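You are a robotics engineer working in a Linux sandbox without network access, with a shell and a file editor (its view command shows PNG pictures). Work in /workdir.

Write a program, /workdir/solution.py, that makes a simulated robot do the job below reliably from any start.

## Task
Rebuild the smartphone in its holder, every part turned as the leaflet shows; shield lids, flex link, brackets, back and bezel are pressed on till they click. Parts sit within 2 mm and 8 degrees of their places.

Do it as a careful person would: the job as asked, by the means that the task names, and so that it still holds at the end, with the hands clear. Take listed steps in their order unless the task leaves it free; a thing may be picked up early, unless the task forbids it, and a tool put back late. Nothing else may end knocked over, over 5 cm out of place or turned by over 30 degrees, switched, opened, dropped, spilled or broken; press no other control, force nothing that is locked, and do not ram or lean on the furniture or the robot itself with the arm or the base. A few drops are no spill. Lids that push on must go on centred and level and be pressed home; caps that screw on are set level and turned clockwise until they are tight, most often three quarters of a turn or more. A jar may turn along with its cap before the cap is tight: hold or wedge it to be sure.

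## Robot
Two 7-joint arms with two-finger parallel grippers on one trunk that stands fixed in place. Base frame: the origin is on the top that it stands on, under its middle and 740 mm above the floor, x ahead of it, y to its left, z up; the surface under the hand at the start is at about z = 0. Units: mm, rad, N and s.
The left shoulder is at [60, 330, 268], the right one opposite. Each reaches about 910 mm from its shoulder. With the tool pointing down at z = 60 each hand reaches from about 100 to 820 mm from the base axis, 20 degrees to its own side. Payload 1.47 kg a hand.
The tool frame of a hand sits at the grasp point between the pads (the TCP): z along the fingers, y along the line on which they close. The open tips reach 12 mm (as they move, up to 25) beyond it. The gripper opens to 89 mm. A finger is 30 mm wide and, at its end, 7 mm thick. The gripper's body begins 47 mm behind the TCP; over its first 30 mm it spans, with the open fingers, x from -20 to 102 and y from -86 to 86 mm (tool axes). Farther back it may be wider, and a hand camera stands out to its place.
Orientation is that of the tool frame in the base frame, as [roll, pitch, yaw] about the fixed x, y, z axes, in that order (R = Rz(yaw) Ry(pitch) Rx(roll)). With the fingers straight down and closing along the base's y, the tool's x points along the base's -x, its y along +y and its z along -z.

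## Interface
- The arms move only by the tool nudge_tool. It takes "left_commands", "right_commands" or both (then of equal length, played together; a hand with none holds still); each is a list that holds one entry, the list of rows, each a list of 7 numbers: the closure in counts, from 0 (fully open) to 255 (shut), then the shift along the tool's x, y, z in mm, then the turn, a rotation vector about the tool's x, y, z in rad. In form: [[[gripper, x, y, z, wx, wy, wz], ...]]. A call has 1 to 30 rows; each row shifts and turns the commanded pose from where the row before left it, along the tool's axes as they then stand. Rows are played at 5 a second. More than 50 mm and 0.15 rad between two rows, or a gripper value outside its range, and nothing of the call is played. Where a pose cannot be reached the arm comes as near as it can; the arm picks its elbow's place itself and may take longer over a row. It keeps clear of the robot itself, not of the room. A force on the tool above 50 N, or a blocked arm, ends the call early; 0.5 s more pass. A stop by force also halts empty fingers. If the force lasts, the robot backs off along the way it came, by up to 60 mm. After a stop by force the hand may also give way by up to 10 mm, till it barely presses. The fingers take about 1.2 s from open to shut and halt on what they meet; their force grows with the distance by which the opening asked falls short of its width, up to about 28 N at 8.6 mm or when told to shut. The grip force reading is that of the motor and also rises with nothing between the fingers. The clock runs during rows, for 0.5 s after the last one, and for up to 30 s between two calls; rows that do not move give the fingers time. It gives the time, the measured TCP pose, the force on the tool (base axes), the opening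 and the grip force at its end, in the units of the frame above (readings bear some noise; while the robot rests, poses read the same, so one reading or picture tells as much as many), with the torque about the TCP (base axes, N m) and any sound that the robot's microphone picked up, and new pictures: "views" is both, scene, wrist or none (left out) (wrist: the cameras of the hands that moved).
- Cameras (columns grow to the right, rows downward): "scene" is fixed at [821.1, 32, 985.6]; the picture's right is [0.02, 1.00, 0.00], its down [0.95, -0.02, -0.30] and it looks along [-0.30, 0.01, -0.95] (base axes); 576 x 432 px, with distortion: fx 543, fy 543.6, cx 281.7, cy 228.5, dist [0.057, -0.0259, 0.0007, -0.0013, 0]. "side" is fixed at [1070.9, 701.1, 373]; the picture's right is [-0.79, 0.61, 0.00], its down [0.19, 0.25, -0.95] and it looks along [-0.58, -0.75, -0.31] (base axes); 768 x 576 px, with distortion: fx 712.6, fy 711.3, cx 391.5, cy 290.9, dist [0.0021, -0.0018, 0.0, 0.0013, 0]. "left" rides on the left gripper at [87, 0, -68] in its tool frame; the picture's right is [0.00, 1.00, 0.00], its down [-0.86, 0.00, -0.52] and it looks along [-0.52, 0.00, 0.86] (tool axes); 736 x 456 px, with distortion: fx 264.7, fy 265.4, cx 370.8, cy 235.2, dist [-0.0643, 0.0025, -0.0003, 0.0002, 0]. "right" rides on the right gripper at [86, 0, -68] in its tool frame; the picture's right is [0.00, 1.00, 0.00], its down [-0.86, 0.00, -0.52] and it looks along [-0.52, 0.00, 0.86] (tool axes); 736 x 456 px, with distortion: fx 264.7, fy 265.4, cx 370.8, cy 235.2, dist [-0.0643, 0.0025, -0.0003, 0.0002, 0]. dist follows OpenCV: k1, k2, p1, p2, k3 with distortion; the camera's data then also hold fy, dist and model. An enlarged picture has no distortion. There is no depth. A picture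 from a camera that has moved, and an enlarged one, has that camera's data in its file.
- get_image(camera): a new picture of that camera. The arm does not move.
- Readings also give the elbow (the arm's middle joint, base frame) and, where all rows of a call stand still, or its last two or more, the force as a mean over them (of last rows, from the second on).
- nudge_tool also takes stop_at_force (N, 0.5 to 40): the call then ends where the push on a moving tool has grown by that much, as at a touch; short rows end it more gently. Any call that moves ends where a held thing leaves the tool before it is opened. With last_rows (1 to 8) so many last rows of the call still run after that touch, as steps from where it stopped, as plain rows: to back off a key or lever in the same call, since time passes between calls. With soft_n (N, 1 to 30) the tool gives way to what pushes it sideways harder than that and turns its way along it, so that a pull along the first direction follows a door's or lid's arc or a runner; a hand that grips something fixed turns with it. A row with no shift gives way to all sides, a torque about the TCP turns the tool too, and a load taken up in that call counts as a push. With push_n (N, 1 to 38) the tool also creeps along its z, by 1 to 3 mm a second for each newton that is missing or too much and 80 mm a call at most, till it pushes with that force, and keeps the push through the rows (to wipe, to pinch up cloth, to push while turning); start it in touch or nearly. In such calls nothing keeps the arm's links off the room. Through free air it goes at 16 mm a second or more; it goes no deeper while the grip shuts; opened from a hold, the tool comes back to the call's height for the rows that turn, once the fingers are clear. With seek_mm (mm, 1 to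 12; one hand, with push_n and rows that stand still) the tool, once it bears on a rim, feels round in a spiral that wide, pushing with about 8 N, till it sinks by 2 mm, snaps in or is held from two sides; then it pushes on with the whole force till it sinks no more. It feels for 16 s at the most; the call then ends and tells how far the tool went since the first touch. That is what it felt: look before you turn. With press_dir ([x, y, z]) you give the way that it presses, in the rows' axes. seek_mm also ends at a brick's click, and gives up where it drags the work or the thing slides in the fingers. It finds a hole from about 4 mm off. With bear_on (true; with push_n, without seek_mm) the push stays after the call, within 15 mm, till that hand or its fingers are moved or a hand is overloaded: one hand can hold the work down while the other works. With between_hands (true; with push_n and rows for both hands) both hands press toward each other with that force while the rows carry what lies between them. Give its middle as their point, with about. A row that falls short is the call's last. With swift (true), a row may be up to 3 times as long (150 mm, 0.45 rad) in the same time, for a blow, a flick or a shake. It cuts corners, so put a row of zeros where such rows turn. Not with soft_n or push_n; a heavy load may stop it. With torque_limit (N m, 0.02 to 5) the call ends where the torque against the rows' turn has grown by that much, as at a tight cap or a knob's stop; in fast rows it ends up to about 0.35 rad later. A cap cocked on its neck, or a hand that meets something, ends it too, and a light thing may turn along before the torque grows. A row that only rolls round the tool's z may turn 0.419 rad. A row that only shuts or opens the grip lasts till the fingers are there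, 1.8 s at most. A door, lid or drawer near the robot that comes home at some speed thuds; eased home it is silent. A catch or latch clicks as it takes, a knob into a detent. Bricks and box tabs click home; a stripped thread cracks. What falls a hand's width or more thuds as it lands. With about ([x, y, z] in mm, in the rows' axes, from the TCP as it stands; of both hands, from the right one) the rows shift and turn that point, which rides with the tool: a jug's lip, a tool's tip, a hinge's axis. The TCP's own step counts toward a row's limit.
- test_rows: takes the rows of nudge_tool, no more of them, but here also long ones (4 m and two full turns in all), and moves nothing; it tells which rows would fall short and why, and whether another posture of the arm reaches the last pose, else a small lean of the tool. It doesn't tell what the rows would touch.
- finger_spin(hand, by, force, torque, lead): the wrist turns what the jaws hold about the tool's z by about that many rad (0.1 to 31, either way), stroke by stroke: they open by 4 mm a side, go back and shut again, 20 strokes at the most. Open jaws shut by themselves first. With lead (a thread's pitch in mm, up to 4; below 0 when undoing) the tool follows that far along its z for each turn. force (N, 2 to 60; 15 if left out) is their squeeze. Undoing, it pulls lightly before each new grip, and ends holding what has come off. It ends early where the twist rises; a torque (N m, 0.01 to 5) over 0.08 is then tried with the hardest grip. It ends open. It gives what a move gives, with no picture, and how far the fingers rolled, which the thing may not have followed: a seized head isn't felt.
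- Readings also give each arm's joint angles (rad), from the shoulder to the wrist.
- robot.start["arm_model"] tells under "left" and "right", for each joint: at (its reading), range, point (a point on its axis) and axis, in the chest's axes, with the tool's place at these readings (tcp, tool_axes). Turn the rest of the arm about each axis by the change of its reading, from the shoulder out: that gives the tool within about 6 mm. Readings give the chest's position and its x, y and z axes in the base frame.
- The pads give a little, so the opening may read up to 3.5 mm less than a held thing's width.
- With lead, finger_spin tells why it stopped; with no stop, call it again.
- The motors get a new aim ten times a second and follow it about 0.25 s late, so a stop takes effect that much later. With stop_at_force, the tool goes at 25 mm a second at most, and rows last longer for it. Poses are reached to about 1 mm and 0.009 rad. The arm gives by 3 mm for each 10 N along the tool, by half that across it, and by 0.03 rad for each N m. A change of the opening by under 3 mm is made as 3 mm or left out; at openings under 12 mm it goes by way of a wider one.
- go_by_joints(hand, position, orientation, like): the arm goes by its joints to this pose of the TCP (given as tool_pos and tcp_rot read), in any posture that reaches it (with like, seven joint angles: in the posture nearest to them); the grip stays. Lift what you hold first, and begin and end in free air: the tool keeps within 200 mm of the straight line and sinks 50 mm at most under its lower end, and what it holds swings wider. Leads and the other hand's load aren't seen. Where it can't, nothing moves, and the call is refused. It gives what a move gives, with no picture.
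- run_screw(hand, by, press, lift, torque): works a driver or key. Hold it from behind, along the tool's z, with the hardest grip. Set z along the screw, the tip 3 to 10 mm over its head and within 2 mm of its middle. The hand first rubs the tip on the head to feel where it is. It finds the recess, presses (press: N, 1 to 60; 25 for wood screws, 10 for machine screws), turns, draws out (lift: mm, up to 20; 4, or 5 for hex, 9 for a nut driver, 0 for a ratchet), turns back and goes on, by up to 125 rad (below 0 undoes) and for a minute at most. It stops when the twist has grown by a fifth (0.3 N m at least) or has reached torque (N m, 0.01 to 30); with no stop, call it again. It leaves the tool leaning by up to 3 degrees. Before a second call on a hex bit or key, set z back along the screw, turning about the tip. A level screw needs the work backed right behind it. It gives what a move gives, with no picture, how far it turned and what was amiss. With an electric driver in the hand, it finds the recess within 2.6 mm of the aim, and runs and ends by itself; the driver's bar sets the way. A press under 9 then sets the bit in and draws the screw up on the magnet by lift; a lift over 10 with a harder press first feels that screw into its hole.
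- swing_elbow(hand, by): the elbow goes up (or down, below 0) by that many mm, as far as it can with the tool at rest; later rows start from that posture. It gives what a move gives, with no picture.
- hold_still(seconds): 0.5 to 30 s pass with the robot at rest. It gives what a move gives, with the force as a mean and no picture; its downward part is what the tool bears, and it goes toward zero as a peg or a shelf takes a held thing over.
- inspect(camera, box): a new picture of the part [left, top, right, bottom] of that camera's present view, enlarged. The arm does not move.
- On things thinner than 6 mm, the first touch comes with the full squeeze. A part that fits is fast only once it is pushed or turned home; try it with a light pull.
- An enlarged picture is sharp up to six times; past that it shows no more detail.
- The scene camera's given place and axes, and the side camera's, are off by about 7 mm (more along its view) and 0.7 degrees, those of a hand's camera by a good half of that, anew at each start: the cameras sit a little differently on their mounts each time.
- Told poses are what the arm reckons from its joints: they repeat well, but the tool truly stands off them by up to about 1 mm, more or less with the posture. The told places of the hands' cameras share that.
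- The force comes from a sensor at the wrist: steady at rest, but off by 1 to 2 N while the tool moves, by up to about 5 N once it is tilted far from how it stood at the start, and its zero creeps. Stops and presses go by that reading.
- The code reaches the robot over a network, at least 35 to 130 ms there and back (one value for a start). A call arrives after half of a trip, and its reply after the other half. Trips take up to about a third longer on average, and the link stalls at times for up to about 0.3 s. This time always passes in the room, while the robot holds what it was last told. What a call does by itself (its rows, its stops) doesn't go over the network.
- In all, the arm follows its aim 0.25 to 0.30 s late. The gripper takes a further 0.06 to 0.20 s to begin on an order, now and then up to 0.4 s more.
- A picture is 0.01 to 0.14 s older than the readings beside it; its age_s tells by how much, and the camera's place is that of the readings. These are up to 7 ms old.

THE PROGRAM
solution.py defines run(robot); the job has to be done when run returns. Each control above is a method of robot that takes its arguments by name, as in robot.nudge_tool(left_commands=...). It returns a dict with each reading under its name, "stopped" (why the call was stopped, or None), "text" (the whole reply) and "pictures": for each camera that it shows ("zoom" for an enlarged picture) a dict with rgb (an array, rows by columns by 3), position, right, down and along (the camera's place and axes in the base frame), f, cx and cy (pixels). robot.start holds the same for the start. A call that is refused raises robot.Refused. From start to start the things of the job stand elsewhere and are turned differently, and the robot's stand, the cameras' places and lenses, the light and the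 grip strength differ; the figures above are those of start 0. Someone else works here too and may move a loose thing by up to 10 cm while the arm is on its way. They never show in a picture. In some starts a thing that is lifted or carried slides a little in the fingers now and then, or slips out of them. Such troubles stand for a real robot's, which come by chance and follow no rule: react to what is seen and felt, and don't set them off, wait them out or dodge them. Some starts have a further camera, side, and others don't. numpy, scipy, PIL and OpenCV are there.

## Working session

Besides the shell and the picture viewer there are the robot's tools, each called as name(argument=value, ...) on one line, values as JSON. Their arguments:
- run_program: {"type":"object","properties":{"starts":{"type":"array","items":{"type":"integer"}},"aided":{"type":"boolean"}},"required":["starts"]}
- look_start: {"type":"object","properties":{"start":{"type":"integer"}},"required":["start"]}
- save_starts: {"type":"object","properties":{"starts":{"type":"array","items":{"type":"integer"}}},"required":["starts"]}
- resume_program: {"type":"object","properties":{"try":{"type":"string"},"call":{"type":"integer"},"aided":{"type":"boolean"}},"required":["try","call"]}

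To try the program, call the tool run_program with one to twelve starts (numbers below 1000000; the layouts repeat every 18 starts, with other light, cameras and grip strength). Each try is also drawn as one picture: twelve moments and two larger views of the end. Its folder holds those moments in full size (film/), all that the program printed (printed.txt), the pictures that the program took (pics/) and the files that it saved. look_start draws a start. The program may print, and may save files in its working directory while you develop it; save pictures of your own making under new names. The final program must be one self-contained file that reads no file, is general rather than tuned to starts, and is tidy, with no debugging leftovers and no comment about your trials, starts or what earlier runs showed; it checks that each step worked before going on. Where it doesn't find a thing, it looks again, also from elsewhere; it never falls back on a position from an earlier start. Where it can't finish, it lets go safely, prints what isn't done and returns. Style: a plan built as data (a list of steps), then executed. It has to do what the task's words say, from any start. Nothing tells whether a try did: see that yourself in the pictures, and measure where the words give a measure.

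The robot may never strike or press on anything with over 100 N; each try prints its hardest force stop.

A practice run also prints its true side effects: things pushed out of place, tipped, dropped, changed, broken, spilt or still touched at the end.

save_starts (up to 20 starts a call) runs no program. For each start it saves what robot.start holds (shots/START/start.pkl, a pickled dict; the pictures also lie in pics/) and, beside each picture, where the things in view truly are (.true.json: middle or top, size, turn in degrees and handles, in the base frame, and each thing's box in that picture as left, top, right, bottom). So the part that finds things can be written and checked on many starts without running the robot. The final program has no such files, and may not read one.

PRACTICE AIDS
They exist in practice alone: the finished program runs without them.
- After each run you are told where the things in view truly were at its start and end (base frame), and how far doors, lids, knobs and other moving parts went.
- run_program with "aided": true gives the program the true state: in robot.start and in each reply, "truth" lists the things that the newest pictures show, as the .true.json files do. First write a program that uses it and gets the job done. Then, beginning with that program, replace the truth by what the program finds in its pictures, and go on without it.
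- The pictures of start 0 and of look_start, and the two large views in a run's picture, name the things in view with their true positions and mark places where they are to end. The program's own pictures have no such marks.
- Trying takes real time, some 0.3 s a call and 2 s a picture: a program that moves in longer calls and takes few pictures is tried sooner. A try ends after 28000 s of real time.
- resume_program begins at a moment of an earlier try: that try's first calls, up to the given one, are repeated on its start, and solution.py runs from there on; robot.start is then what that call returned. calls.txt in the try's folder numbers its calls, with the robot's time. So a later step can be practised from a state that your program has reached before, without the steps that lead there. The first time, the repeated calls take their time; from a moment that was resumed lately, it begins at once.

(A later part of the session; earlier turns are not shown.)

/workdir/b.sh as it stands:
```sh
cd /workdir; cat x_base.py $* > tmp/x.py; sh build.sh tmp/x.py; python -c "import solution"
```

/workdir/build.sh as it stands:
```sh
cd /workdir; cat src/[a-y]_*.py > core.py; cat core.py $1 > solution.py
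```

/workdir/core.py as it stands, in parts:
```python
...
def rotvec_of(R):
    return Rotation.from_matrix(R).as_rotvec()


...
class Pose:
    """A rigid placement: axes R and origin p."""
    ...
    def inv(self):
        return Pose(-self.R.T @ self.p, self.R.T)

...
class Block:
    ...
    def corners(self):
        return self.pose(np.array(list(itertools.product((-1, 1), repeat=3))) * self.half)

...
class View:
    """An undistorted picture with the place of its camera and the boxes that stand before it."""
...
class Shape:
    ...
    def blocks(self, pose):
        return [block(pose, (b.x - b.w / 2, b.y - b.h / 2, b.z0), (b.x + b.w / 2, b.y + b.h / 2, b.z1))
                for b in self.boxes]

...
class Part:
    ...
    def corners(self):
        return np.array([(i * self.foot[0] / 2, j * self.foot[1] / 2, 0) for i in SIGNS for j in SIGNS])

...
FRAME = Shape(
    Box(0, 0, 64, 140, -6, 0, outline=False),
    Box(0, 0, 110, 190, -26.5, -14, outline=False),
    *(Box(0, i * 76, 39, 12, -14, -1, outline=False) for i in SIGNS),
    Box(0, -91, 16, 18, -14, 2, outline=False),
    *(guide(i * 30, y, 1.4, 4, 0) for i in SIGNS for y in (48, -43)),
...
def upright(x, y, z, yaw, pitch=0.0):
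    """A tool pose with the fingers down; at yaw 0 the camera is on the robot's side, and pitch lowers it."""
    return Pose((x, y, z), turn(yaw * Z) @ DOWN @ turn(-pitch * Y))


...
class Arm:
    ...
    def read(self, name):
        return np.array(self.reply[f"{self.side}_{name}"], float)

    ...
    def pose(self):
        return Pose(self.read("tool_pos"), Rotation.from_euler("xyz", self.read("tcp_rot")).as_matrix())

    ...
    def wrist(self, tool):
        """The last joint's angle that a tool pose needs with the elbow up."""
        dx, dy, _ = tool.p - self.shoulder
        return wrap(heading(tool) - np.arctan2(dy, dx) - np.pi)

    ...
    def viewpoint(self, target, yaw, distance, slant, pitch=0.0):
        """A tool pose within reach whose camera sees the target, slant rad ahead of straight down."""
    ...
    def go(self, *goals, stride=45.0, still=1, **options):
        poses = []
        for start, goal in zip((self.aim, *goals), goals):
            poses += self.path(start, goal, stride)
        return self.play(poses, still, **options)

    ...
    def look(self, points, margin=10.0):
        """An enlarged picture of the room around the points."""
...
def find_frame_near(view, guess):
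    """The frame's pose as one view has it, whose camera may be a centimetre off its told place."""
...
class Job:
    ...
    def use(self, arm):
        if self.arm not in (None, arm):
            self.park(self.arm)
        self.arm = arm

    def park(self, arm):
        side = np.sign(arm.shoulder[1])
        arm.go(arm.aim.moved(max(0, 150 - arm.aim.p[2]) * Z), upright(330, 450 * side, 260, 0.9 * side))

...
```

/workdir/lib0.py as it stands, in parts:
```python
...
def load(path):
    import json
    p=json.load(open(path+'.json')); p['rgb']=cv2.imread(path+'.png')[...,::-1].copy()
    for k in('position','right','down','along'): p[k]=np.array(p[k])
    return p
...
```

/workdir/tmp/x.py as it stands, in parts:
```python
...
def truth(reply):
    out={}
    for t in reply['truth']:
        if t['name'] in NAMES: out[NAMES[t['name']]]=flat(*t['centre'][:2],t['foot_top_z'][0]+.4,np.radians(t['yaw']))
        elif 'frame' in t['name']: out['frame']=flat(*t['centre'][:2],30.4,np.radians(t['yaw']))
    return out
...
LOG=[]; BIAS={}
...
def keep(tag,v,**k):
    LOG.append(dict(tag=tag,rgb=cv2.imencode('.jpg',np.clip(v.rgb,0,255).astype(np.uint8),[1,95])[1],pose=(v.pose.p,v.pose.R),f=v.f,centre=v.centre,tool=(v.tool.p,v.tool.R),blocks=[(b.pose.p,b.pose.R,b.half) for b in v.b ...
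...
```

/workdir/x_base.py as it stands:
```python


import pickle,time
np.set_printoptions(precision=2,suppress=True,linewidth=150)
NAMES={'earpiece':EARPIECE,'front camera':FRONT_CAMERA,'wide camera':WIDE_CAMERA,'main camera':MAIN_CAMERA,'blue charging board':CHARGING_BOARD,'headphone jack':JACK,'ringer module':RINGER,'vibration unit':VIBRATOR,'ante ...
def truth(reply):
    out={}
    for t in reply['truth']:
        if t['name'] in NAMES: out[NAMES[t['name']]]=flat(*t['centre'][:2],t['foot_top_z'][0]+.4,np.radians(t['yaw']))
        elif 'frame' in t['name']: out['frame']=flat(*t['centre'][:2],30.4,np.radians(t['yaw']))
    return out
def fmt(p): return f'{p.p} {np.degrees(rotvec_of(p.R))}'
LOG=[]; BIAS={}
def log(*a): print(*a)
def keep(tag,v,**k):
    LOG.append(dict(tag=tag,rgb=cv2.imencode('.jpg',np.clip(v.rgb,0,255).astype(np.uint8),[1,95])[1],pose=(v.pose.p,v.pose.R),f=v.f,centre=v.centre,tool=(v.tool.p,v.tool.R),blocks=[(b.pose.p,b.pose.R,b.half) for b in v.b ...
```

```bash
cd /workdir; head -c 15000 runs/019_start0/printed.txt
```

```text
cal [576.07   8.97  30.69] [ 0.15 -0.   93.57] [-1.12  3.01  8.27] 1.0033738552604736
   frame [0.31 0.28 0.2 ] 1.0
tip error -0.4168942080729181 [-0.7  0.3  2.6]
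cal [574.85   8.14  30.94] [ 0.17  0.08 93.67] [-0.75 -6.25  1.91] 1.0015510772492133
   frame [0.13 0.04 0.64] 1.0
tip error -1.282774324579833 [-0.6 -0.4  1.7]
== earpiece left w 9 tool [ 0.    0.   26.58] [  0. 180.   0.] lift 2.5
 rest [403.13  88.02   4.83] [  0.41  -0.18 114.12] 0.7
 touch [0.06 0.06] [-1.   0.7  3. ]
 open [ 0.21 -0.15  0.  ] 0.84 depth 2.85
 shut 9.1 18.7 [0.1 0.  0. ] [ 0.58 -0.15 -0.28]
 held [-0.29 -0.48 -0.  ] [-0.23 -0.78  0.35] 0.72 9.1 18.6
 over: slip [ 0.07 -0.01 -0.  ] 0.8
   frame [-0.12 -0.23 -0.15] 0.97
  steered 4 [-0.2  -0.12  2.95] [-0.52 -0.68  0.31]
     [-0.3  -0.11  1.95] 0.5 
     [-0.4  -0.21  1.85] 2.4 
  steered 4 [-0.04  0.1   3.84] [ 0.36 -1.25  0.31]
     [-0.35  0.02  2.64] 0.0 
     [-0.56 -0.07  1.84] 0.6 
     [-0.56 -0.07  1.84] 2.8 
  steered 4 [0.15 0.06 3.96] [-0.64  0.75  0.2 ]
     [0.26 0.25 2.96] -0.1 
     [ 0.14 -0.09  2.07] 0.3 
     [ 0.13 -0.29  1.97] 2.6 
   frame [ 0.02 -0.38  0.3 ] 1.0
 after [ 0.26  0.06 -0.01] [-0.02 -0.79 -0.2 ] 1.0
    press -0.54 2.4 False 
    press -0.64 4.8 False 
   frame [-0.02 -0.14  0.09] 1.0
 after [0.17 0.25 0.09] [ 0.02 -0.33  0.04] 1.0
== front camera right w 10 tool [ 0.    0.   27.62] [  0. 180.   0.] lift 1.5
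 rest [ 493.85 -181.87    4.56] [  0.01  -0.15 -96.33] 0.72
 touch [0.87 0.87] [-1.3 -0.5  2.6]
 open [ 0.13  0.43 -0.  ] 0.92 depth 2.87
 shut 9.9 18.1 [-0.5  0.   0. ] [ 0.14  1.58 -0.66]
 held [-0.06 -0.71 -0.  ] [ 0.15  0.21 -0.19] 0.72 9.9 17.8
 over: slip [-0.   -0.07  0.  ] 0.79
   frame [-0.53  0.63  0.47] 0.94
  steered 2 [ 0.11 -0.12  3.9 ] [-0.51  0.93 -0.12]
     [ 0.12 -0.07  2.8 ] 0.1 
     [ 0.02 -0.04  1.7 ] 0.5 
     [-0.08 -0.03  1.7 ] 2.5 
   frame [-0.03  0.11  0.33] 0.78
 after [0.4  0.29 0.18] [ 0.4  -2.09 -0.94] 0.68
    press 1.74 2.3 False 
    press 1.54 4.3 False 
   frame [0.12 0.27 0.48] 0.81
 after [0.02 0.18 0.05] [-1.1   0.54 -0.22] 0.85
== wide camera left w 12 tool [ 0.    0.   27.18] [  0. 180.   0.] lift 2.0
 rest [397.01  40.01   4.54] [ 0.02  0.34 41.54] 0.64
 touch [0.42 0.42] [-0.6  1.   3. ]
 open [ 0.25 -0.25  0.  ] 0.0 depth 3.62
 shut 9.9 0.1 [0.4 0.2 0.2] [ 0.03 -0.29 -0.49]
SETBACK the fingers lost it
== main camera left w 14 tool [ 0.    0.   27.23] [  0. 180.   0.] lift 2.0
 rest [452.07 123.96   4.79] [   0.07    0.11 -126.16] 0.62
 touch [-0.14 -0.14] [-1.1  0.8  2.7]
 open [0.37 0.   0.  ] 0.68 depth 3.27
 shut 14.1 16.5 [-0.1  0.2  0.1] [-0.44  0.65 -0.28]
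 held [-0.22 -0.53  0.  ] [ 0.61 -0.62 -1.11] 0.41 14.1 16.6
 over: slip [ 0.19 -0.01  0.  ] 0.49
   frame [ 0.18 -0.22 -0.03] 0.88
  steered 4 [-0.06 -0.56  3.25] [ 0.44 -1.1  -0.08]
     [ 0.13 -0.67  2.45] 0.1 
     [ 0.1  -0.82  2.35] 2.4 
  steered 3 [-0.06 -0.08  3.74] [ 0.85 -0.42  0.03]
     [-0.06 -0.08  2.54] -0.3 
     [-0.17 -0.33  2.24] 1.4 
     [-0.17 -0.33  2.24] 2.5 
  steered 2 [0.08 0.18 2.95] [-0.94 -0.79 -0.08]
     [-0.11  0.39  2.05] 0.3 
     [-0.21  0.3   1.95] 2.6 
   frame [-0.13 -0.15  0.04] 0.85
 after [0.9  1.17 0.07] [ 7.13 -5.44 -2.08] 0.76
    press 0.87 0.0 False 
    press 0.07 0.6 False 
    press -0.03 2.6 False 
    press -0.03 4.2 False 
   frame [-0.1  -0.22  0.06] 0.82
 after [-0.16  0.07 -0.22] [ 4.95  0.14 -0.46] 0.74
== charging board left w 22 tool [ 0.    6.   25.72] [ 127.28 -127.28   -0.  ] lift 1.4
 rest [545.25 190.07  14.04] [ 0.25  0.06 89.9 ] 0.77
 touch [-8.9  0.1] [2.  0.3 2.5]
 open [-0.1  -0.19  0.  ] 0.92 depth 2.55
 shut 22.1 17.9 [0.  0.1 0.4] [ 0.5   0.68 -0.3 ]
 held [ 0.1  -0.47  0.  ] [-0.61  0.22 -0.05] 0.72 22.1 18.1
 over: slip [ 0.12 -0.3   0.  ] 0.83
   frame [0.11 0.1  0.62] 0.98
  steered 4 [ 0.04 -0.07  3.73] [-0.87  0.25 -0.12]
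     [ 0.04 -0.07  2.53] 0.0 
     [ 0.24 -0.08  1.73] 0.3 
     [ 0.21 -0.24  1.55] 1.9 
   frame [-0.   -0.08  0.41] 0.99
 after [-0.09  0.31  0.09] [0.64 0.43 0.22] 1.0
    press -0.02 2.2 False 
    press -0.02 4.3 False 
   frame [-0.16  0.07  0.56] 1.0
 after [-0.19  0.32  0.11] [0.58 0.1  0.02] 1.0
== headphone jack left w 16 tool [ 1.5   0.   27.75] [  0. 180.   0.] lift 1.5
 rest [626.07 397.91   4.49] [  -0.37   -0.04 -155.39] 0.76
 touch [0.18 0.18] [-0.9 -0.3  3. ]
 open [ 0.53  0.45 -0.  ] 0.76 depth 3.01
 shut 16.0 16.1 [ 0.1 -0.1  0.5] [-0.05  0.43 -0.39]
 held [-0.18 -0.51  0.  ] [ 0.18 -0.81 -0.18] 0.75 16.0 16.0
 over: slip [-0.02 -0.05  0.  ] 0.77
   frame [-0.15  0.32 -0.02] 0.83
  steered 4 [-0.22 -0.07  3.81] [ 0.97 -0.4  -0.24]
     [-0.21  0.12  2.51] 0.2 
     [-0.34 -0.27  1.51] 0.3 
     [-0.45 -0.59  1.21] 1.6 
   frame [-0.17  0.22  0.21] 0.74
 after [ 0.6  -0.17  0.07] [ 3.91 -1.35 -4.46] 0.72
    press 1.56 2.2 False 
    press 1.46 4.0 False 
    press 1.36 5.3 False 
   frame [0.01 0.02 0.49] 0.75
 after [ 0.02 -0.21 -0.  ] [ 1.89 -0.16 -2.81] 0.76
== ringer left w 16 tool [-4.5   0.   27.75] [  0. 180.   0.] lift 1.5
 rest [663.13  93.23   4.54] [  -0.35   -0.16 -156.83] 0.79
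 touch [0.35 0.35] [-0.6  0.1  2.9]
 open [ 0.57 -0.16 -0.  ] 0.75 depth 3.12
 shut 16.0 16.6 [-0.2  0.   0.6] [ 0.21  0.57 -0.29]
 held [-0.07 -0.51  0.01] [0.05 0.03 0.  ] 0.66 16.0 16.1
 over: slip [ 0.11 -0.08  0.  ] 0.76
   frame [0.04 0.12 0.42] 0.79
  steered 2 [-0.12  0.12  3.39] [ 0.89 -0.04  0.  ]
     [-0.22  0.22  2.19] 0.1 
     [-0.42  0.13  1.79] 1.1 
     [-0.48  0.13  1.78] 2.3 
  steered 2 [0.07 0.01 3.15] [ 0.95  0.59 -0.  ]
     [0.17 0.1  1.94] 0.2 
     [-0.16 -0.01  1.54] 1.6 
   frame [0.19 0.24 0.38] 0.65
 after [-0.03  0.1   0.08] [-0.25 -0.65 -0.1 ] 0.88
    press -0.65 2.2 False 
    press -0.75 3.3 False 
    press -0.75 5.4 False 
   frame [ 0.05 -0.04  0.28] 0.65
 after [ 0.28 -0.02 -0.02] [0.42 0.66 0.1 ] 0.96
== antenna left w 20 tool [ 0.    0.   26.75] [  0. 180.   0.] lift 0.4
 rest [422.18 -35.44   4.34] [  -0.52    0.05 -161.91] 1.0
 touch [0.55 0.55] [-0.4  0.5  3.1]
 open [ 0.03  0.23 -0.  ] 0.99 depth 3.13
 shut 20.0 18.3 [0.2 0.  0.2] [ 0.39  0.73 -0.32]
 held [-0.16 -0.48 -0.01] [-0.1   0.03  0.05] 0.9 20.0 18.7
 over: slip [ 0.11 -0.21 -0.  ] 0.94
   frame [ 0.14 -0.09  0.1 ] 0.77
  steered 3 [-0.11  0.13  3.39] [-1.04  0.13 -0.2 ]
     [0.08 0.02 2.19] 0.3 
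     [-0.12  0.03  1.69] 0.7 
     [-0.03 -0.18  0.49] 0.3 
     [-0.18 -0.13  0.49] 1.4 
     [-0.13 -0.15  0.39] 4.1 
   frame [-0.02  0.09 -0.2 ] 0.77
 after [-0.03  0.19  0.18] [ 0.   -1.85 -0.24] 1.0
    press -0.0 2.5 False 
    press -0.0 4.3 False 
   frame [-0.03  0.01  0.26] 0.76
 after [ 0.04  0.24 -0.  ] [ 0.52 -0.01  0.06] 0.93
== vibration unit left w 10 tool [ 0.   10.5  26.62] [ 127.28 -127.28   -0.  ] lift 0.4
 rest [598.04 277.71   3.89] [  0.15   0.28 146.17] 0.87
 touch [7.29 7.29] [-1.3  0.3  2.9]
SETBACK the fingers met something
== fingerprint sensor right w 11 tool [ 0.    0.   26.65] [  0. 180.   0.] lift 0.4
 rest [ 582.69 -274.83    4.99] [   0.1    -0.16 -152.79] 0.6
 touch [0.64 0.64] [-1.2  0.1  2.1]
 open [ 0.3  -0.04  0.  ] 0.71 depth 2.9
 shut 10.9 18.2 [-0.4  0.2 -0.6] [ 1.01  1.98 -0.82]
 held [-0.24 -0.7  -0.  ] [ 0.11 -0.83 -0.14] 0.56 10.9 18.1
 over: slip [ 0.1 -0.1  0. ] 0.74
   frame [0.25 0.18 0.81] 0.83
  steered 4 [0.79 0.15 3.22] [ 0.07 -0.17 -0.22]
     [0.69 0.16 2.12] 0.2 
     [0.69 0.16 2.22] 0.1 
     [0.59 0.17 1.52] 2.6 
  steered 2 [-0.08 -0.07  3.36] [ 0.19  1.03 -0.22]
     [0.13 0.12 2.06] -0.1 
     [0.03 0.12 1.46] 0.4 
     [0.02 0.02 1.46] 2.5 
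   frame [0.16 0.09 0.66] 0.82
 after [0.84 0.1  0.17] [ 2.94  2.21 -0.83] 0.38
    press 2.51 2.4 False 
    press 2.51 4.1 False 
   frame [-0.12  0.06  0.51] 0.65
 after [-0.25  1.91  0.54] [12.8   0.36 -0.89] 0.85
== main board right w 54 tool [-0.   -4.5  22.71] [ 127.28 -127.28   -0.  ] lift 1.4
 rest [ 528.79 -120.86   14.22] [ 0.06 -0.18 89.99] 0.63
 touch [-8.53  0.47] [-0.9 -0.3  1.9]
 open [ 0.33 -0.04 -0.  ] 0.97 depth 2.02
 shut 51.5 0.6 [-0.5  1.1 -0.1] [ 1.58  1.88 -0.74]
SETBACK the fingers lost it
== battery right w 42 tool [ 0.    0.   25.42] [ 127.28 -127.28   -0.  ] lift 3.2
 rest [ 563.84 -220.63   14.19] [ 0.55  0.59 90.  ] 0.95
 touch [-8.38  0.62] [-1.2  0.2  1.9]
 open [ 1.1   0.01 -0.  ] 0.66 depth 3.04
 shut 41.9 17.8 [-0.3  0.5 -0.4] [ 1.43  1.81 -0.52]
 held [-0.36 -1.01  0.01] [-0.18  0.82 -0.06] 0.83 41.9 18.0
 over: slip [ 0.35 -0.12 -0.01] 0.89
   frame [0.19 0.19 0.39] 0.8
  steered 4 [ 0.12 -0.46  4.02] [-0.69  0.74  0.04]
     [ 0.03 -0.35  3.42] 0.7 
     [ 0.07 -0.45  3.22] 2.6 
  steered 3 [0.01 0.15 3.96] [0.91 0.51 0.04]
     [-0.04  0.05  3.86] 0.0 
     [0.11 0.14 3.16] 1.0 
     [ 0.38 -0.33  2.87] 3.7 
  steered 3 [ 0.17 -0.18  4.58] [0.62 0.33 0.03]
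     [0.19 0.02 3.28] 0.4 
     [ 0.21 -0.33  2.98] 1.9 
   frame [-0.37  0.13 -0.04] 0.79
 after [-0.1  -0.55 -0.14] [-2.74 -0.23 -0.58] 0.5
    press 3.03 2.6 False 
    press 3.03 4.3 False 
   frame [-0.68  0.    0.08] 0.73
 after [-0.1  -0.6  -0.11] [-2.37 -0.06 -0.44] 0.56
== small shield lid right w 11 tool [ 1.5   0.   25.05] [  0. 180.   0.] lift 0.0
 rest [ 609.04 -140.63   13.89] [ 0.36 -0.4  90.03] 0.67
 touch [-8.26  0.74] [-1.4  0.1  2. ]
 open [-0.19 -0.63 -0.  ] 0.99 depth 2.2
 shut 9.6 0.1 [-0.7  0.3 -0.8] [1.55 0.34 0.57]
SETBACK the fingers lost it
== large shield lid right w 20 tool [-0.   -3.   25.15] [ 127.28 -127.28   -0.  ] lift 0.9
 rest [608.41 -80.91  12.57] [ 0.23  0.09 89.95] 0.57
 touch [-7.04  1.96] [-1.2  0.2  1.8]
 open [-0.43  0.   -0.  ] 0.3 depth 3.14
 shut 20.0 17.7 [-0.5  0.2 -0.6] [ 1.43  1.81 -0.92]
 held [-1.02 -0.51 -0.  ] [-0.52 -1.37  0.46] 0.53 20.0 18.2
 over: slip [-0.11 -0.3  -0.  ] 0.94
   frame [0.06 0.1  0.57] 0.57
  steered 4 [0.03 0.12 3.09] [-0.32  0.37  0.26]
     [ 0.01 -0.18  1.89] 0.1 
     [ 0.02 -0.08  0.99] 0.4 
     [ 0.97 -0.05  0.29] 1.1 
     [ 0.77 -0.03  0.09] 1.9 
   frame [0.04 0.4  0.61] 0.54
 after [ 0.21 -1.11 -0.23] [-2.21 -0.98 -1.26] 0.6
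    press -1.8 0.1 False 
    press -2.6 0.2 False 
    press -3.1 1.2 False 
    press -3.1 2.5 False 
    press -3.6 4.4 False 
    press -3.6 6.1 False 
    press -3.6 7.1 False 
    press -3.7 8.3 False 
    press -3.7 10.1 False 
    press -3.7 11.8 False 
    press -3.8 13.8 False 
    press -3.8 15.6 False 
    press -3.7 17.4 False 
    press -3.8 19.3 False 
    press -3.89 20.0 False 
    press -3.99 21.3 False 
   frame [0.44 0.33 0.22] 0.61
 after [ 1.31  0.03 -0.27] [-2.72  0.45  3.76] 0.49
== flex link left w 11 tool [  0.   -30.75  25.15] [ 127.28 -127.28   -0.  ] lift 1.5
 rest [479.96 260.23  13.39] [ 0.09  0.11 89.89] 0.94
 touch [-8.82  0.18] [-1.7  0.5  2.7]
 open [ 0.34 -0.14  0.  ] 0.91 depth 2.11
 shut 10.9 16.2 [ 0.1  0.  -0.2] [ 0.29  0.34 -0.41]
 held [-1.48 -0.5  -0.01] [-0.03 -0.56 -0.06] 0.95 10.9 15.7
 over: slip [ 0.12 -0.02 -0.01] 0.9
   frame [0.01 0.01 0.17] 0.72
  steered 4 [-0.15  0.16  3.02] [-0.35 -0.46 -0.2 ]
     [-0.03  0.4   2.89] 0.7 
     [-0.09  0.4   2.79] 2.6 
  steered 4 [-0.11  0.29  3.58] [-0.24  0.06 -0.15]
     [-0.11  0.19  2.48] -0.1 
     [-0.01  0.21  2.51] 2.4 
   frame [0.02 0.03 0.13] 0.65
 after [0.01 0.65 0.59] [ 0.6   0.32 -1.39] 0.86
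    press 0.47 2.2 False 
    press 0.37 4.2 False 
    press 0.27 5.7 False 
    press 0.27 6.5 False 
    press 0.17 8.1 False 
    press 0.17 9.7 False 
    press 0.17 11.4 False 
    press 0.17 12.5 False 
    press 0.17 12.7 False 
    press 0.17 14.5 False 
    press 0.17 16.4 False 
    press 0.17 17.9 False 
    press 0.07 19.3 False 
    press 0.07 20.4 False 
    press 0.07 21.7 False 
    press -0.23 23.2 False 
    press 0.22 1.2 False 
    press -0.38 2.5 False 
    press -0.48 4.0 False 
    press -0.68 6.1 False 
    press -0.78 8.3 False 
    press -1.58 8.3 False 
    press -1.68 9.5 False 
    press -1.68 11.3 False 
    press -1.78 13.1 False 
    press -1.88 15.2 False 
    press -1.87 17.1 False 
    press -1.87 17.5 False 
    press -1.97 20.0 False 
    press -1.87 21.2 False 
    press -1.87 23.2 False 
    press -1.87 22.9 False 
   frame [ 0.69 -0.24 -0.33] 0.62
 after [-0.49  0.34  0.75] [ 1.85  1.28 -4.76] 0.89
== black bracket left w 59.4 tool [ 0.    1.5  22.89] [ 127.28 -127.28   -0.  ] lift 0.0
 rest [400.   189.7   13.34] [-0.39 -0.37 89.92] 0.83
 touch [-8.23  0.77] [-0.5  0.7  2.6]
 open [ 0.68  0.34 -0.  ] 0.8 depth 3.79
 shut 59.5 16.1 [0.1 0.2 0.4] [ 0.32  0.38 -0.64]
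 held [ 0.09 -0.3   0.  ] [-0.12  0.3   0.  ] 0.84 59.5 16.7
 over: slip [ 0.02 -0.36  0.01] 0.74
   frame [ 0.31 -0.61 -0.07] 0.59
  steered 4 [-0.13 -0.28  3.37] [ 0.38 -0.21  0.03]
     [-0.03 -0.19  2.47] -0.1 
     [-0.14 -0.43  2.18] 1.6 
  steered 4 [-0.03  0.13  3.41] [-0.37 -0.61 -0.03]
     [ 0.05 -0.13  2.4 ] 0.0 
     [-0.07 -0.37  2.01] 1.5 
     [ 0.05 -0.2   1.91] 3.2 
   frame [-0.42 -1.07  0.19] 0.72
 after [0.19 0.52 0.11] [ 0.28 -0.02  0.11] 0.59
    press 1.0 2.1 False 
    press 0.9 3.9 False 
    press 0.7 5.5 False 
    press 0.6 6.3 False 
    press 0.5 8.7 False 
    press 0.5 9.6 False 
    press 0.4 11.1 False 
    press 0.4 11.0 False 
    press 0.0 12.6 False 
    press -0.1 14.2 False 
    press -0.1 15.9 False 
    press -0.1 17.4 False 
    press -0.2 18.6 False 
    press -0.2 20.1 False 
    press -0.2 21.7 False 
    press -0.2 23.3 False 
   frame [-0.35 -1.14  0.13] 0.51
 after [-0.13 -0.92  0.38] [-0.86  0.53  0.56] 0.75
== silver bracket left w 59.4 tool [ 0.    0.   22.89] [ 127.28 -127.28   -0.  ] lift 0.0
 rest [465.29 189.85  13.13] [ 0.24  0.22 89.92] 0.69
 touch [-8.2  0.8] [-1.2  0.4  3. ]
 open [ 0.36 -0.15  0.  ] 0.73 depth 3.72
 shut 59.5 16.4 [-0.2  0.2  0.6] [ 0.48  0.76 -0.25]
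 held [-0.12  0.11 -0.  ] [-0.09 -1.19  0.11] 0.95 59.5 16.4
 over: slip [ 0.   -0.58  0.  ] 0.81
   frame [-0.18 -1.12  0.35] 0.64
  steered 1 [0.05 0.03 3.01] [ 0.63 -0.59  0.22]
     [ 0.04 -0.07  1.91] 0.3 
     [-0.07 -0.27  1.31] 1.0 
     [-0.22 -0.36  1.12] 2.5 
   frame [-0.51 -1.25  0.37] 0.62
 after [-0.27  0.99  0.38] [-1.4   0.1   0.27] 0.69
    press 0.89 2.2 False 
    press 0.69 4.3 False 
    press -0.51 4.5 False 
    press -0.51 6.1 False 
    press -0.61 7.9 False 
    press -0.61 9.8 False 
    press -0.61 11.2 False 
    press -0.71 13.1 False 
    press -0.71 13.1 False 
    press -0.71 14.8 False 
    press -0.71 16.6 False 
    press -0.81 18.5 False 
    press -0.81 20.4 False 
    press -0.81 20.7 False 
    press -0.81 22.1 False 
    press -0.91 24.2 False 
   frame [ 0.2  -1.01  0.57] 0.51
 after [ 0.02 -0.17  0.34] [-2.34 -0.   -0.3 ] 0.78
== back left w 64 tool [ 0.    0.   21.59] [ 127.28 -127.28   -0.  ] lift 0.0
 rest [455.5  370.02  13.8 ] [ 0.06  0.02 89.92] 1.0
 touch [-8.68  0.32] [-0.8 -0.3  3. ]
 open [ 0.4  -0.11 -0.01] 0.93 depth 5.22
 shut 64.0 16.0 [0.  0.  0.4] [ 0.4   0.5  -0.23]
 held [-0.22 -0.67  0.03] [0.04 0.16 0.12] 0.92 64.0 15.9
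 over: slip [ 0.23 -0.08  0.03] 0.96
   frame [0. 0. 0.] 0.0
  steered 4 [-0.04 -0.19  3.23] [-0.04  1.27 -0.41]
     [-0.09 -0.33  2.54] 0.4 
    
```

```bash
cd /workdir; cat start0/pics/000_right.json; echo; ls runs/019_start0/pics | head -12; cat runs/019_start0/pics/$(ls runs/019_start0/pics | grep zoom.json | head -1); python - <<'E'
from core import *
import pickle
np.set_printoptions(precision=4,suppress=True)
for s in (0,1,2,3):
  d=pickle.load(open(f'shots/{s}/start.pkl','rb'))
  for side in('left','right'):
    P=Pose(d[side+'_tool_pos'],Rotation.from_euler('xyz',d[side+'_tcp_rot']).as_matrix()); C=P.inv@View(d['pictures'][side]).told
    print(s,side,C.p,C.R[:,2],C.R[:,0])
print(d.keys())
E
```

```text
{"position": [340.8, -176.7, 328.0], "right": [0.0001, 1.0, 0.0006], "down": [0.857, -0.0004, 0.5154], "along": [0.5154, 0.0005, -0.857], "f": 264.7, "cx": 370.8, "cy": 235.2, "fy": 265.4, "dist": [-0.0643, 0.0025, -0.0003, 0.0002, 0], "model": "radial", "age_s": 0.115}
000_left.json
000_left.png
000_right.json
000_right.png
000_scene.json
000_scene.png
000_side.json
000_side.png
004_zoom.json
004_zoom.png
006_zoom.json
006_zoom.png
{"position": [488.5, -7.1, 175.6], "right": [-0.1826, 0.9832, 0.0008], "down": [0.6566, 0.1214, 0.7445], "along": [0.7319, 0.1364, -0.6677], "f": 369.0, "cx": 335.8, "cy": 375.3, "age_s": 0.109}0 left [ 86.6998  -0.5076 -68.0002] [-0.5154  0.0003  0.857 ] [ 0.0001  1.     -0.0003]
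0 right [ 87.1995  -0.8918 -67.6995] [-0.5154  0.0013  0.857 ] [ 0.0005  1.     -0.0012]
1 left [ 86.4     -0.0915 -68.    ] [-0.5173  0.      0.8558] [-0.0004  1.     -0.0003]
1 right [ 85.5997  -0.3446 -67.9995] [-0.5171 -0.0001  0.8559] [-0.0004  1.     -0.0001]
2 left [ 86.8002  -0.2208 -68.1001] [-0.517   0.0002  0.856 ] [-0.0003  1.     -0.0004]
2 right [ 87.3012   0.6207 -67.9004] [-0.5182  0.0019  0.8553] [ 0.001   1.     -0.0017]
3 left [ 86.4     -0.0757 -68.3   ] [-0.5163  0.0022  0.8564] [ 0.002   1.     -0.0014]
3 right [ 85.701    0.6723 -68.299 ] [-0.5168 -0.0004  0.8561] [-0.0001  1.      0.0004]
dict_keys(['stopped', 'text', 't', 'left_tool_pos', 'left_tcp_rot', 'left_force', 'left_wrist_torque', 'left_width', 'left_grip_force', 'left_joint angles', 'left_elbow', 'right_tool_pos', 'right_tcp_rot', 'right_force', 'right_wrist_torque', 'right_width', 'right_grip_force', 'right_joint angles', 'right_elbow', 'chest position', 'chest axes', 'pictures', 'arm_model'])
```

```bash
cd /workdir; cat > x_rel.py <<'E'
def run(robot):
    J=Job(robot); J.park(J.arms[1])
    for a in J.arms:
        J.use(a); s=np.sign(a.shoulder[1]); print(a.side,a.camera.p)
        for x,y,z,w in ((450,200,150,0),(450,200,150,1.5),(450,200,150,-1.5),(600,0,100,-1.5),(600,0,100,2.5),(400,0,100,0)):
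            t=upright(x,y*s,z,0); t=upright(x,y*s,z,w-a.wrist(t)); a.go(t,still=2)
            v=a.look(t.p-50*Z); C=a.pose.inv@v.told
            a.reply=robot.hold_still(seconds=1); r=robot.get_image(camera=a.side); D=a.pose.inv@View(r['pictures'][a.side]).told
            print(C.p,np.degrees(rotvec_of(C.R)),D.p,np.degrees(rotvec_of(D.R)),'aim err',a.pose.p-t.p)
    print(r['text']); print(a.reply['text'])
E
sh b.sh x_rel.py
```

```text
(no output)
```

run_program(starts=[0], aided=true)

```text
start 0: the program ran to its end; ended at 84 s after 52 calls; force stops 0; side effects: none; picture: runs/020_start0/film.png
truly, at the start (base frame, mm): clamped phone frame middle [576.0, 9.0, 18.0], turned 94.0 degrees; main camera middle [452.0, 124.0, 7.0], turned -127.0 degrees; wide camera middle [397.0, 40.0, 7.0], turned 41.0 degrees; front camera middle [495.0, -181.0, 7.0], turned -97.0 degrees; earpiece middle [403.0, 88.0, 7.0], turned 114.0 degrees; ringer module middle [663.0, 93.0, 7.0], turned -157.0 degrees; headphone jack middle [626.0, 398.0, 7.0], turned -155.0 degrees; vibration unit middle [598.0, 278.0, 7.0], turned 146.0 degrees; antenna module middle [422.0, -35.0, 7.0], turned -162.0 degrees; fingerprint sensor middle [584.0, -274.0, 7.0], turned -153.0 degrees; green main board middle [530.0, -120.0, 15.0], turned 90.0 degrees; blue charging board middle [546.0, 190.0, 16.0], turned 90.0 degrees; smartphone battery middle [565.0, -220.0, 16.0], turned 90.0 degrees; large shield lid middle [610.0, -80.0, 15.0], turned 90.0 degrees; small shield lid middle [610.0, -140.0, 15.0], turned 90.0 degrees; main flex link middle [480.0, 260.0, 14.0], turned 90.0 degrees
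truly, at the end (base frame, mm): clamped phone frame middle [576.0, 9.0, 18.0], turned 94.0 degrees; main camera middle [452.0, 124.0, 7.0], turned -127.0 degrees; wide camera middle [397.0, 40.0, 7.0], turned 41.0 degrees; front camera middle [495.0, -181.0, 7.0], turned -97.0 degrees; earpiece middle [403.0, 88.0, 7.0], turned 114.0 degrees; ringer module middle [663.0, 93.0, 7.0], turned -157.0 degrees; headphone jack middle [626.0, 398.0, 7.0], turned -155.0 degrees; vibration unit middle [598.0, 278.0, 7.0], turned 146.0 degrees; antenna module middle [422.0, -35.0, 7.0], turned -162.0 degrees; fingerprint sensor middle [584.0, -274.0, 7.0], turned -153.0 degrees; green main board middle [530.0, -120.0, 15.0], turned 90.0 degrees; blue charging board middle [546.0, 190.0, 16.0], turned 90.0 degrees; smartphone battery middle [565.0, -220.0, 16.0], turned 90.0 degrees; large shield lid middle [610.0, -80.0, 15.0], turned 90.0 degrees; small shield lid middle [610.0, -140.0, 15.0], turned 90.0 degrees; main flex link middle [480.0, 260.0, 14.0], turned 90.0 degrees
left [ 86.7   -0.51 -68.  ]
[ 86.51  -0.04 -68.07] [-24.49 -24.49  87.54] [ 86.54   0.05 -68.17] [-24.49 -24.5   87.56] aim err [-0.6 -0.4  0. ]
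[ 86.74   0.05 -68.07] [-24.34 -24.52  87.57] [ 86.65  -0.09 -68.07] [-24.35 -24.5   87.48] aim err [-0.5 -0.1 -0.4]
[ 86.48  -0.04 -68.07] [-24.53 -24.31  87.64] [ 86.48  -0.04 -68.07] [-24.53 -24.3   87.62] aim err [-0.6 -0.6 -0.5]
[ 86.28   0.27 -68.1 ] [-24.54 -24.31  87.63] [ 86.42   0.32 -68.1 ] [-24.53 -24.32  87.61] aim err [-0.7 -0.3 -0.3]
[ 86.23  -0.42 -67.87] [-24.2  -24.39  87.55] [ 86.19  -0.33 -67.87] [-24.2  -24.39  87.55] aim err [-0.2 -0.7  0. ]
[ 86.84  -0.09 -68.13] [-24.57 -24.47  87.61] [ 86.84  -0.09 -68.23] [-24.57 -24.47  87.6 ] aim err [-0.7  0.5 -0.2]
right [ 87.2   -0.89 -67.7 ]
[ 85.61   0.63 -68.04] [-24.35 -24.52  87.53] [ 85.61   0.8  -68.04] [-24.33 -24.54  87.61] aim err [-0.4  0.7 -1. ]
[ 85.88  -0.58 -68.14] [-24.15 -24.4   87.51] [ 85.76  -0.5  -68.14] [-24.15 -24.41  87.54] aim err [ 0.4  0.4 -1.5]
[ 87.22   0.68 -67.96] [-24.58 -24.39  87.59] [ 87.15   0.76 -68.05] [-24.53 -24.35  87.63] aim err [ 0.3  0.3 -1.4]
[ 87.01   1.11 -67.98] [-24.56 -24.39  87.58] [ 86.93   1.06 -68.08] [-24.54 -24.4   87.59] aim err [-0.4  0.5 -1. ]
[ 87.21  -0.97 -68.1 ] [-24.28 -24.33  87.52] [ 87.21  -0.97 -68.1 ] [-24.28 -24.33  87.53] aim err [-0.1  0.6 -0.7]
[ 85.52   0.45 -68.34] [-24.3  -24.55  87.52] [ 85.45   0.38 -68.34] [-24.29 -24.54  87.49] aim err [ 0.2  0.6 -1.1]
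taken
t: 83.4
left_tool_pos: [330.7, 450.8, 259.9]
left_tcp_rot: [-3.138, 0.002, -2.246]
left_force: [-0.1, -0.3, 0.0]
left_mean force: [0.0, -0.19, 0.06]
left_wrist_torque: [0.04, -0.02, 0.0]
left_width: 88.8
left_grip_force: 0.0
left_joint angles: [0.744, -1.04, -0.799, 2.452, -0.667, 1.56, -1.977]
left_elbow: [-87.0, 516.0, 447.9]
right_tool_pos: [400.2, 0.6, 98.9]
right_tcp_rot: [-3.14, 0.004, 0.768]
right_force: [-0.3, 0.0, -0.1]
right_mean force: [-0.35, 0.01, -0.12]
right_wrist_torque: [0.01, -0.04, 0.0]
right_width: 88.8
right_grip_force: 0.0
right_joint angles: [0.367, 0.218, 0.412, 2.194, -0.122, 0.756, 0.091]
right_elbow: [155.0, -271.0, 544.1]
chest position: [-0.0, 0.0, 267.9]
chest axes: [[1.0, 0.0, 0.0], [0.0, 1.0, 0.0], [0.0, 0.0, 1.0]]
```

```bash
cd /workdir; cat > x_rel.py <<'E'
def run(robot):
    T=truth(robot.start); J=Job(robot); F=T['frame']; J.park(J.arms[1]); out=[]
    for a in J.arms:
        J.use(a); outward=np.arctan2(*(F.p-a.shoulder)[1::-1])
        for wrist,pitch,dist in [(-2.4,0.3,170),(-2,0,110),(-1.5,-0.35,150),(-0.6,0.0,230),(-0.4,0,105),(0.3,0.3,170),(0.8,0,260),(1.2,-0.35,150),(1.7,0,105),(2.2,0.0,160)]:
            slant=0.25+pitch if dist>120 else .7
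            a.go(a.viewpoint(F.p,outward+np.pi+wrist,dist+25*(dist<120),slant,pitch),still=2)
            v=a.look(FRAME.blocks(F)[0].corners()); seen,s=find_frame_near(v,F)
            keep(a.side,v,F=seen,reading=a.pose,s=s,q=a.read('joint angles'),camera=a.camera)
    pickle.dump(LOG,open('log.pkl','wb'))
E
sh b.sh x_rel.py
```

```text
(no output)
```

run_program(starts=[0,2,4], aided=true)

```text
start 0: the program ran to its end; ended at 67 s after 43 calls; force stops 0; side effects: none; picture: runs/021_start0/film.png
truly, at the start (base frame, mm): clamped phone frame middle [576.0, 9.0, 18.0], turned 94.0 degrees; main camera middle [452.0, 124.0, 7.0], turned -127.0 degrees; wide camera middle [397.0, 40.0, 7.0], turned 41.0 degrees; front camera middle [495.0, -181.0, 7.0], turned -97.0 degrees; earpiece middle [403.0, 88.0, 7.0], turned 114.0 degrees; ringer module middle [663.0, 93.0, 7.0], turned -157.0 degrees; headphone jack middle [626.0, 398.0, 7.0], turned -155.0 degrees; vibration unit middle [598.0, 278.0, 7.0], turned 146.0 degrees; antenna module middle [422.0, -35.0, 7.0], turned -162.0 degrees; fingerprint sensor middle [584.0, -274.0, 7.0], turned -153.0 degrees; green main board middle [530.0, -120.0, 15.0], turned 90.0 degrees; blue charging board middle [546.0, 190.0, 16.0], turned 90.0 degrees; smartphone battery middle [565.0, -220.0, 16.0], turned 90.0 degrees; large shield lid middle [610.0, -80.0, 15.0], turned 90.0 degrees; small shield lid middle [610.0, -140.0, 15.0], turned 90.0 degrees; main flex link middle [480.0, 260.0, 14.0], turned 90.0 degrees
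truly, at the end (base frame, mm): clamped phone frame middle [576.0, 9.0, 18.0], turned 94.0 degrees; main camera middle [452.0, 124.0, 7.0], turned -127.0 degrees; wide camera middle [397.0, 40.0, 7.0], turned 41.0 degrees; front camera middle [495.0, -181.0, 7.0], turned -97.0 degrees; earpiece middle [403.0, 88.0, 7.0], turned 114.0 degrees; ringer module middle [663.0, 93.0, 7.0], turned -157.0 degrees; headphone jack middle [626.0, 398.0, 7.0], turned -155.0 degrees; vibration unit middle [598.0, 278.0, 7.0], turned 146.0 degrees; antenna module middle [422.0, -35.0, 7.0], turned -162.0 degrees; fingerprint sensor middle [584.0, -274.0, 7.0], turned -153.0 degrees; green main board middle [530.0, -120.0, 15.0], turned 90.0 degrees; blue charging board middle [546.0, 190.0, 16.0], turned 90.0 degrees; smartphone battery middle [565.0, -220.0, 16.0], turned 90.0 degrees; large shield lid middle [610.0, -80.0, 15.0], turned 90.0 degrees; small shield lid middle [610.0, -140.0, 15.0], turned 90.0 degrees; main flex link middle [480.0, 260.0, 14.0], turned 90.0 degrees

start 2: the program ran to its end; ended at 66 s after 44 calls; force stops 0; side effects: none; picture: runs/021_start2/film.png
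truly, at the start (base frame, mm): clamped phone frame middle [534.0, 82.0, 18.0], turned -74.0 degrees; main camera middle [352.0, 64.0, 7.0], turned 83.0 degrees; wide camera middle [356.0, 117.0, 7.0], turned 11.0 degrees; front camera middle [502.0, -184.0, 7.0], turned -60.0 degrees; earpiece middle [370.0, 18.0, 7.0], turned 24.0 degrees; ringer module middle [438.0, 197.0, 7.0], turned -34.0 degrees; headphone jack middle [582.0, 212.0, 7.0], turned 146.0 degrees; vibration unit middle [637.0, 406.0, 7.0], turned 72.0 degrees; antenna module middle [619.0, -45.0, 7.0], turned -45.0 degrees; fingerprint sensor middle [384.0, -252.0, 7.0], turned -178.0 degrees; green main board middle [530.0, -70.0, 15.0], turned 90.0 degrees; blue charging board middle [546.0, 240.0, 16.0], turned 90.0 degrees; smartphone battery middle [565.0, -170.0, 16.0], turned 90.0 degrees; large shield lid middle [610.0, -30.0, 15.0], turned 90.0 degrees; small shield lid middle [610.0, -90.0, 15.0], turned 90.0 degrees; main flex link middle [480.0, 310.0, 14.0], turned 90.0 degrees
truly, at the end (base frame, mm): clamped phone frame middle [534.0, 82.0, 18.0], turned -74.0 degrees; main camera middle [352.0, 64.0, 7.0], turned 83.0 degrees; wide camera middle [356.0, 117.0, 7.0], turned 11.0 degrees; front camera middle [502.0, -184.0, 7.0], turned -60.0 degrees; earpiece middle [370.0, 18.0, 7.0], turned 24.0 degrees; ringer module middle [438.0, 197.0, 7.0], turned -34.0 degrees; headphone jack middle [582.0, 212.0, 7.0], turned 146.0 degrees; vibration unit middle [637.0, 406.0, 7.0], turned 72.0 degrees; antenna module middle [619.0, -45.0, 7.0], turned -45.0 degrees; fingerprint sensor middle [384.0, -252.0, 7.0], turned -178.0 degrees; green main board middle [530.0, -70.0, 15.0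], turned 90.0 degrees; blue charging board middle [546.0, 240.0, 16.0], turned 90.0 degrees; smartphone battery middle [565.0, -170.0, 16.0], turned 90.0 degrees; large shield lid middle [610.0, -30.0, 15.0], turned 90.0 degrees; small shield lid middle [610.0, -90.0, 15.0], turned 90.0 degrees; main flex link middle [480.0, 310.0, 14.0], turned 90.0 degrees

start 4: the program ran to its end; ended at 65 s after 44 calls; force stops 0; side effects: none; picture: runs/021_start4/film.png
truly, at the start (base frame, mm): clamped phone frame middle [485.0, 100.0, 18.0], turned 90.0 degrees; main camera middle [487.0, -104.0, 7.0], turned -167.0 degrees; wide camera middle [374.0, 10.0, 7.0], turned 92.0 degrees; front camera middle [381.0, -205.0, 7.0], turned -3.0 degrees; earpiece middle [436.0, -99.0, 7.0], turned -120.0 degrees; ringer module middle [604.0, 50.0, 7.0], turned -77.0 degrees; headphone jack middle [572.0, 521.0, 7.0], turned -146.0 degrees; vibration unit middle [577.0, 344.0, 7.0], turned -30.0 degrees; antenna module middle [620.0, -100.0, 7.0], turned 158.0 degrees; fingerprint sensor middle [436.0, -203.0, 7.0], turned 90.0 degrees; green main board middle [530.0, -70.0, 15.0], turned 90.0 degrees; blue charging board middle [546.0, 240.0, 16.0], turned 90.0 degrees; smartphone battery middle [565.0, -170.0, 16.0], turned 90.0 degrees; large shield lid middle [610.0, -30.0, 15.0], turned 90.0 degrees; small shield lid middle [610.0, -90.0, 15.0], turned 90.0 degrees; main flex link middle [480.0, 310.0, 14.0], turned 90.0 degrees
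truly, at the end (base frame, mm): clamped phone frame middle [485.0, 100.0, 18.0], turned 90.0 degrees; main camera middle [487.0, -104.0, 7.0], turned -167.0 degrees; wide camera middle [374.0, 10.0, 7.0], turned 92.0 degrees; front camera middle [381.0, -205.0, 7.0], turned -3.0 degrees; earpiece middle [436.0, -99.0, 7.0], turned -120.0 degrees; ringer module middle [604.0, 50.0, 7.0], turned -77.0 degrees; headphone jack middle [572.0, 521.0, 7.0], turned -146.0 degrees; vibration unit middle [577.0, 344.0, 7.0], turned -30.0 degrees; antenna module middle [620.0, -100.0, 7.0], turned 158.0 degrees; fingerprint sensor middle [436.0, -203.0, 7.0], turned 90.0 degrees; green main board middle [530.0, -70.0, 15.0], turned 90.0 degrees; blue charging board middle [546.0, 240.0, 16.0], turned 90.0 degrees; smartphone battery middle [565.0, -170.0, 16.0], turned 90.0 degrees; large shield lid middle [610.0, -30.0, 15.0], turned 90.0 degrees; small shield lid middle [610.0, -90.0, 15.0], turned 90.0 degrees; main flex link middle [480.0, 310.0, 14.0], turned 90.0 degrees
```

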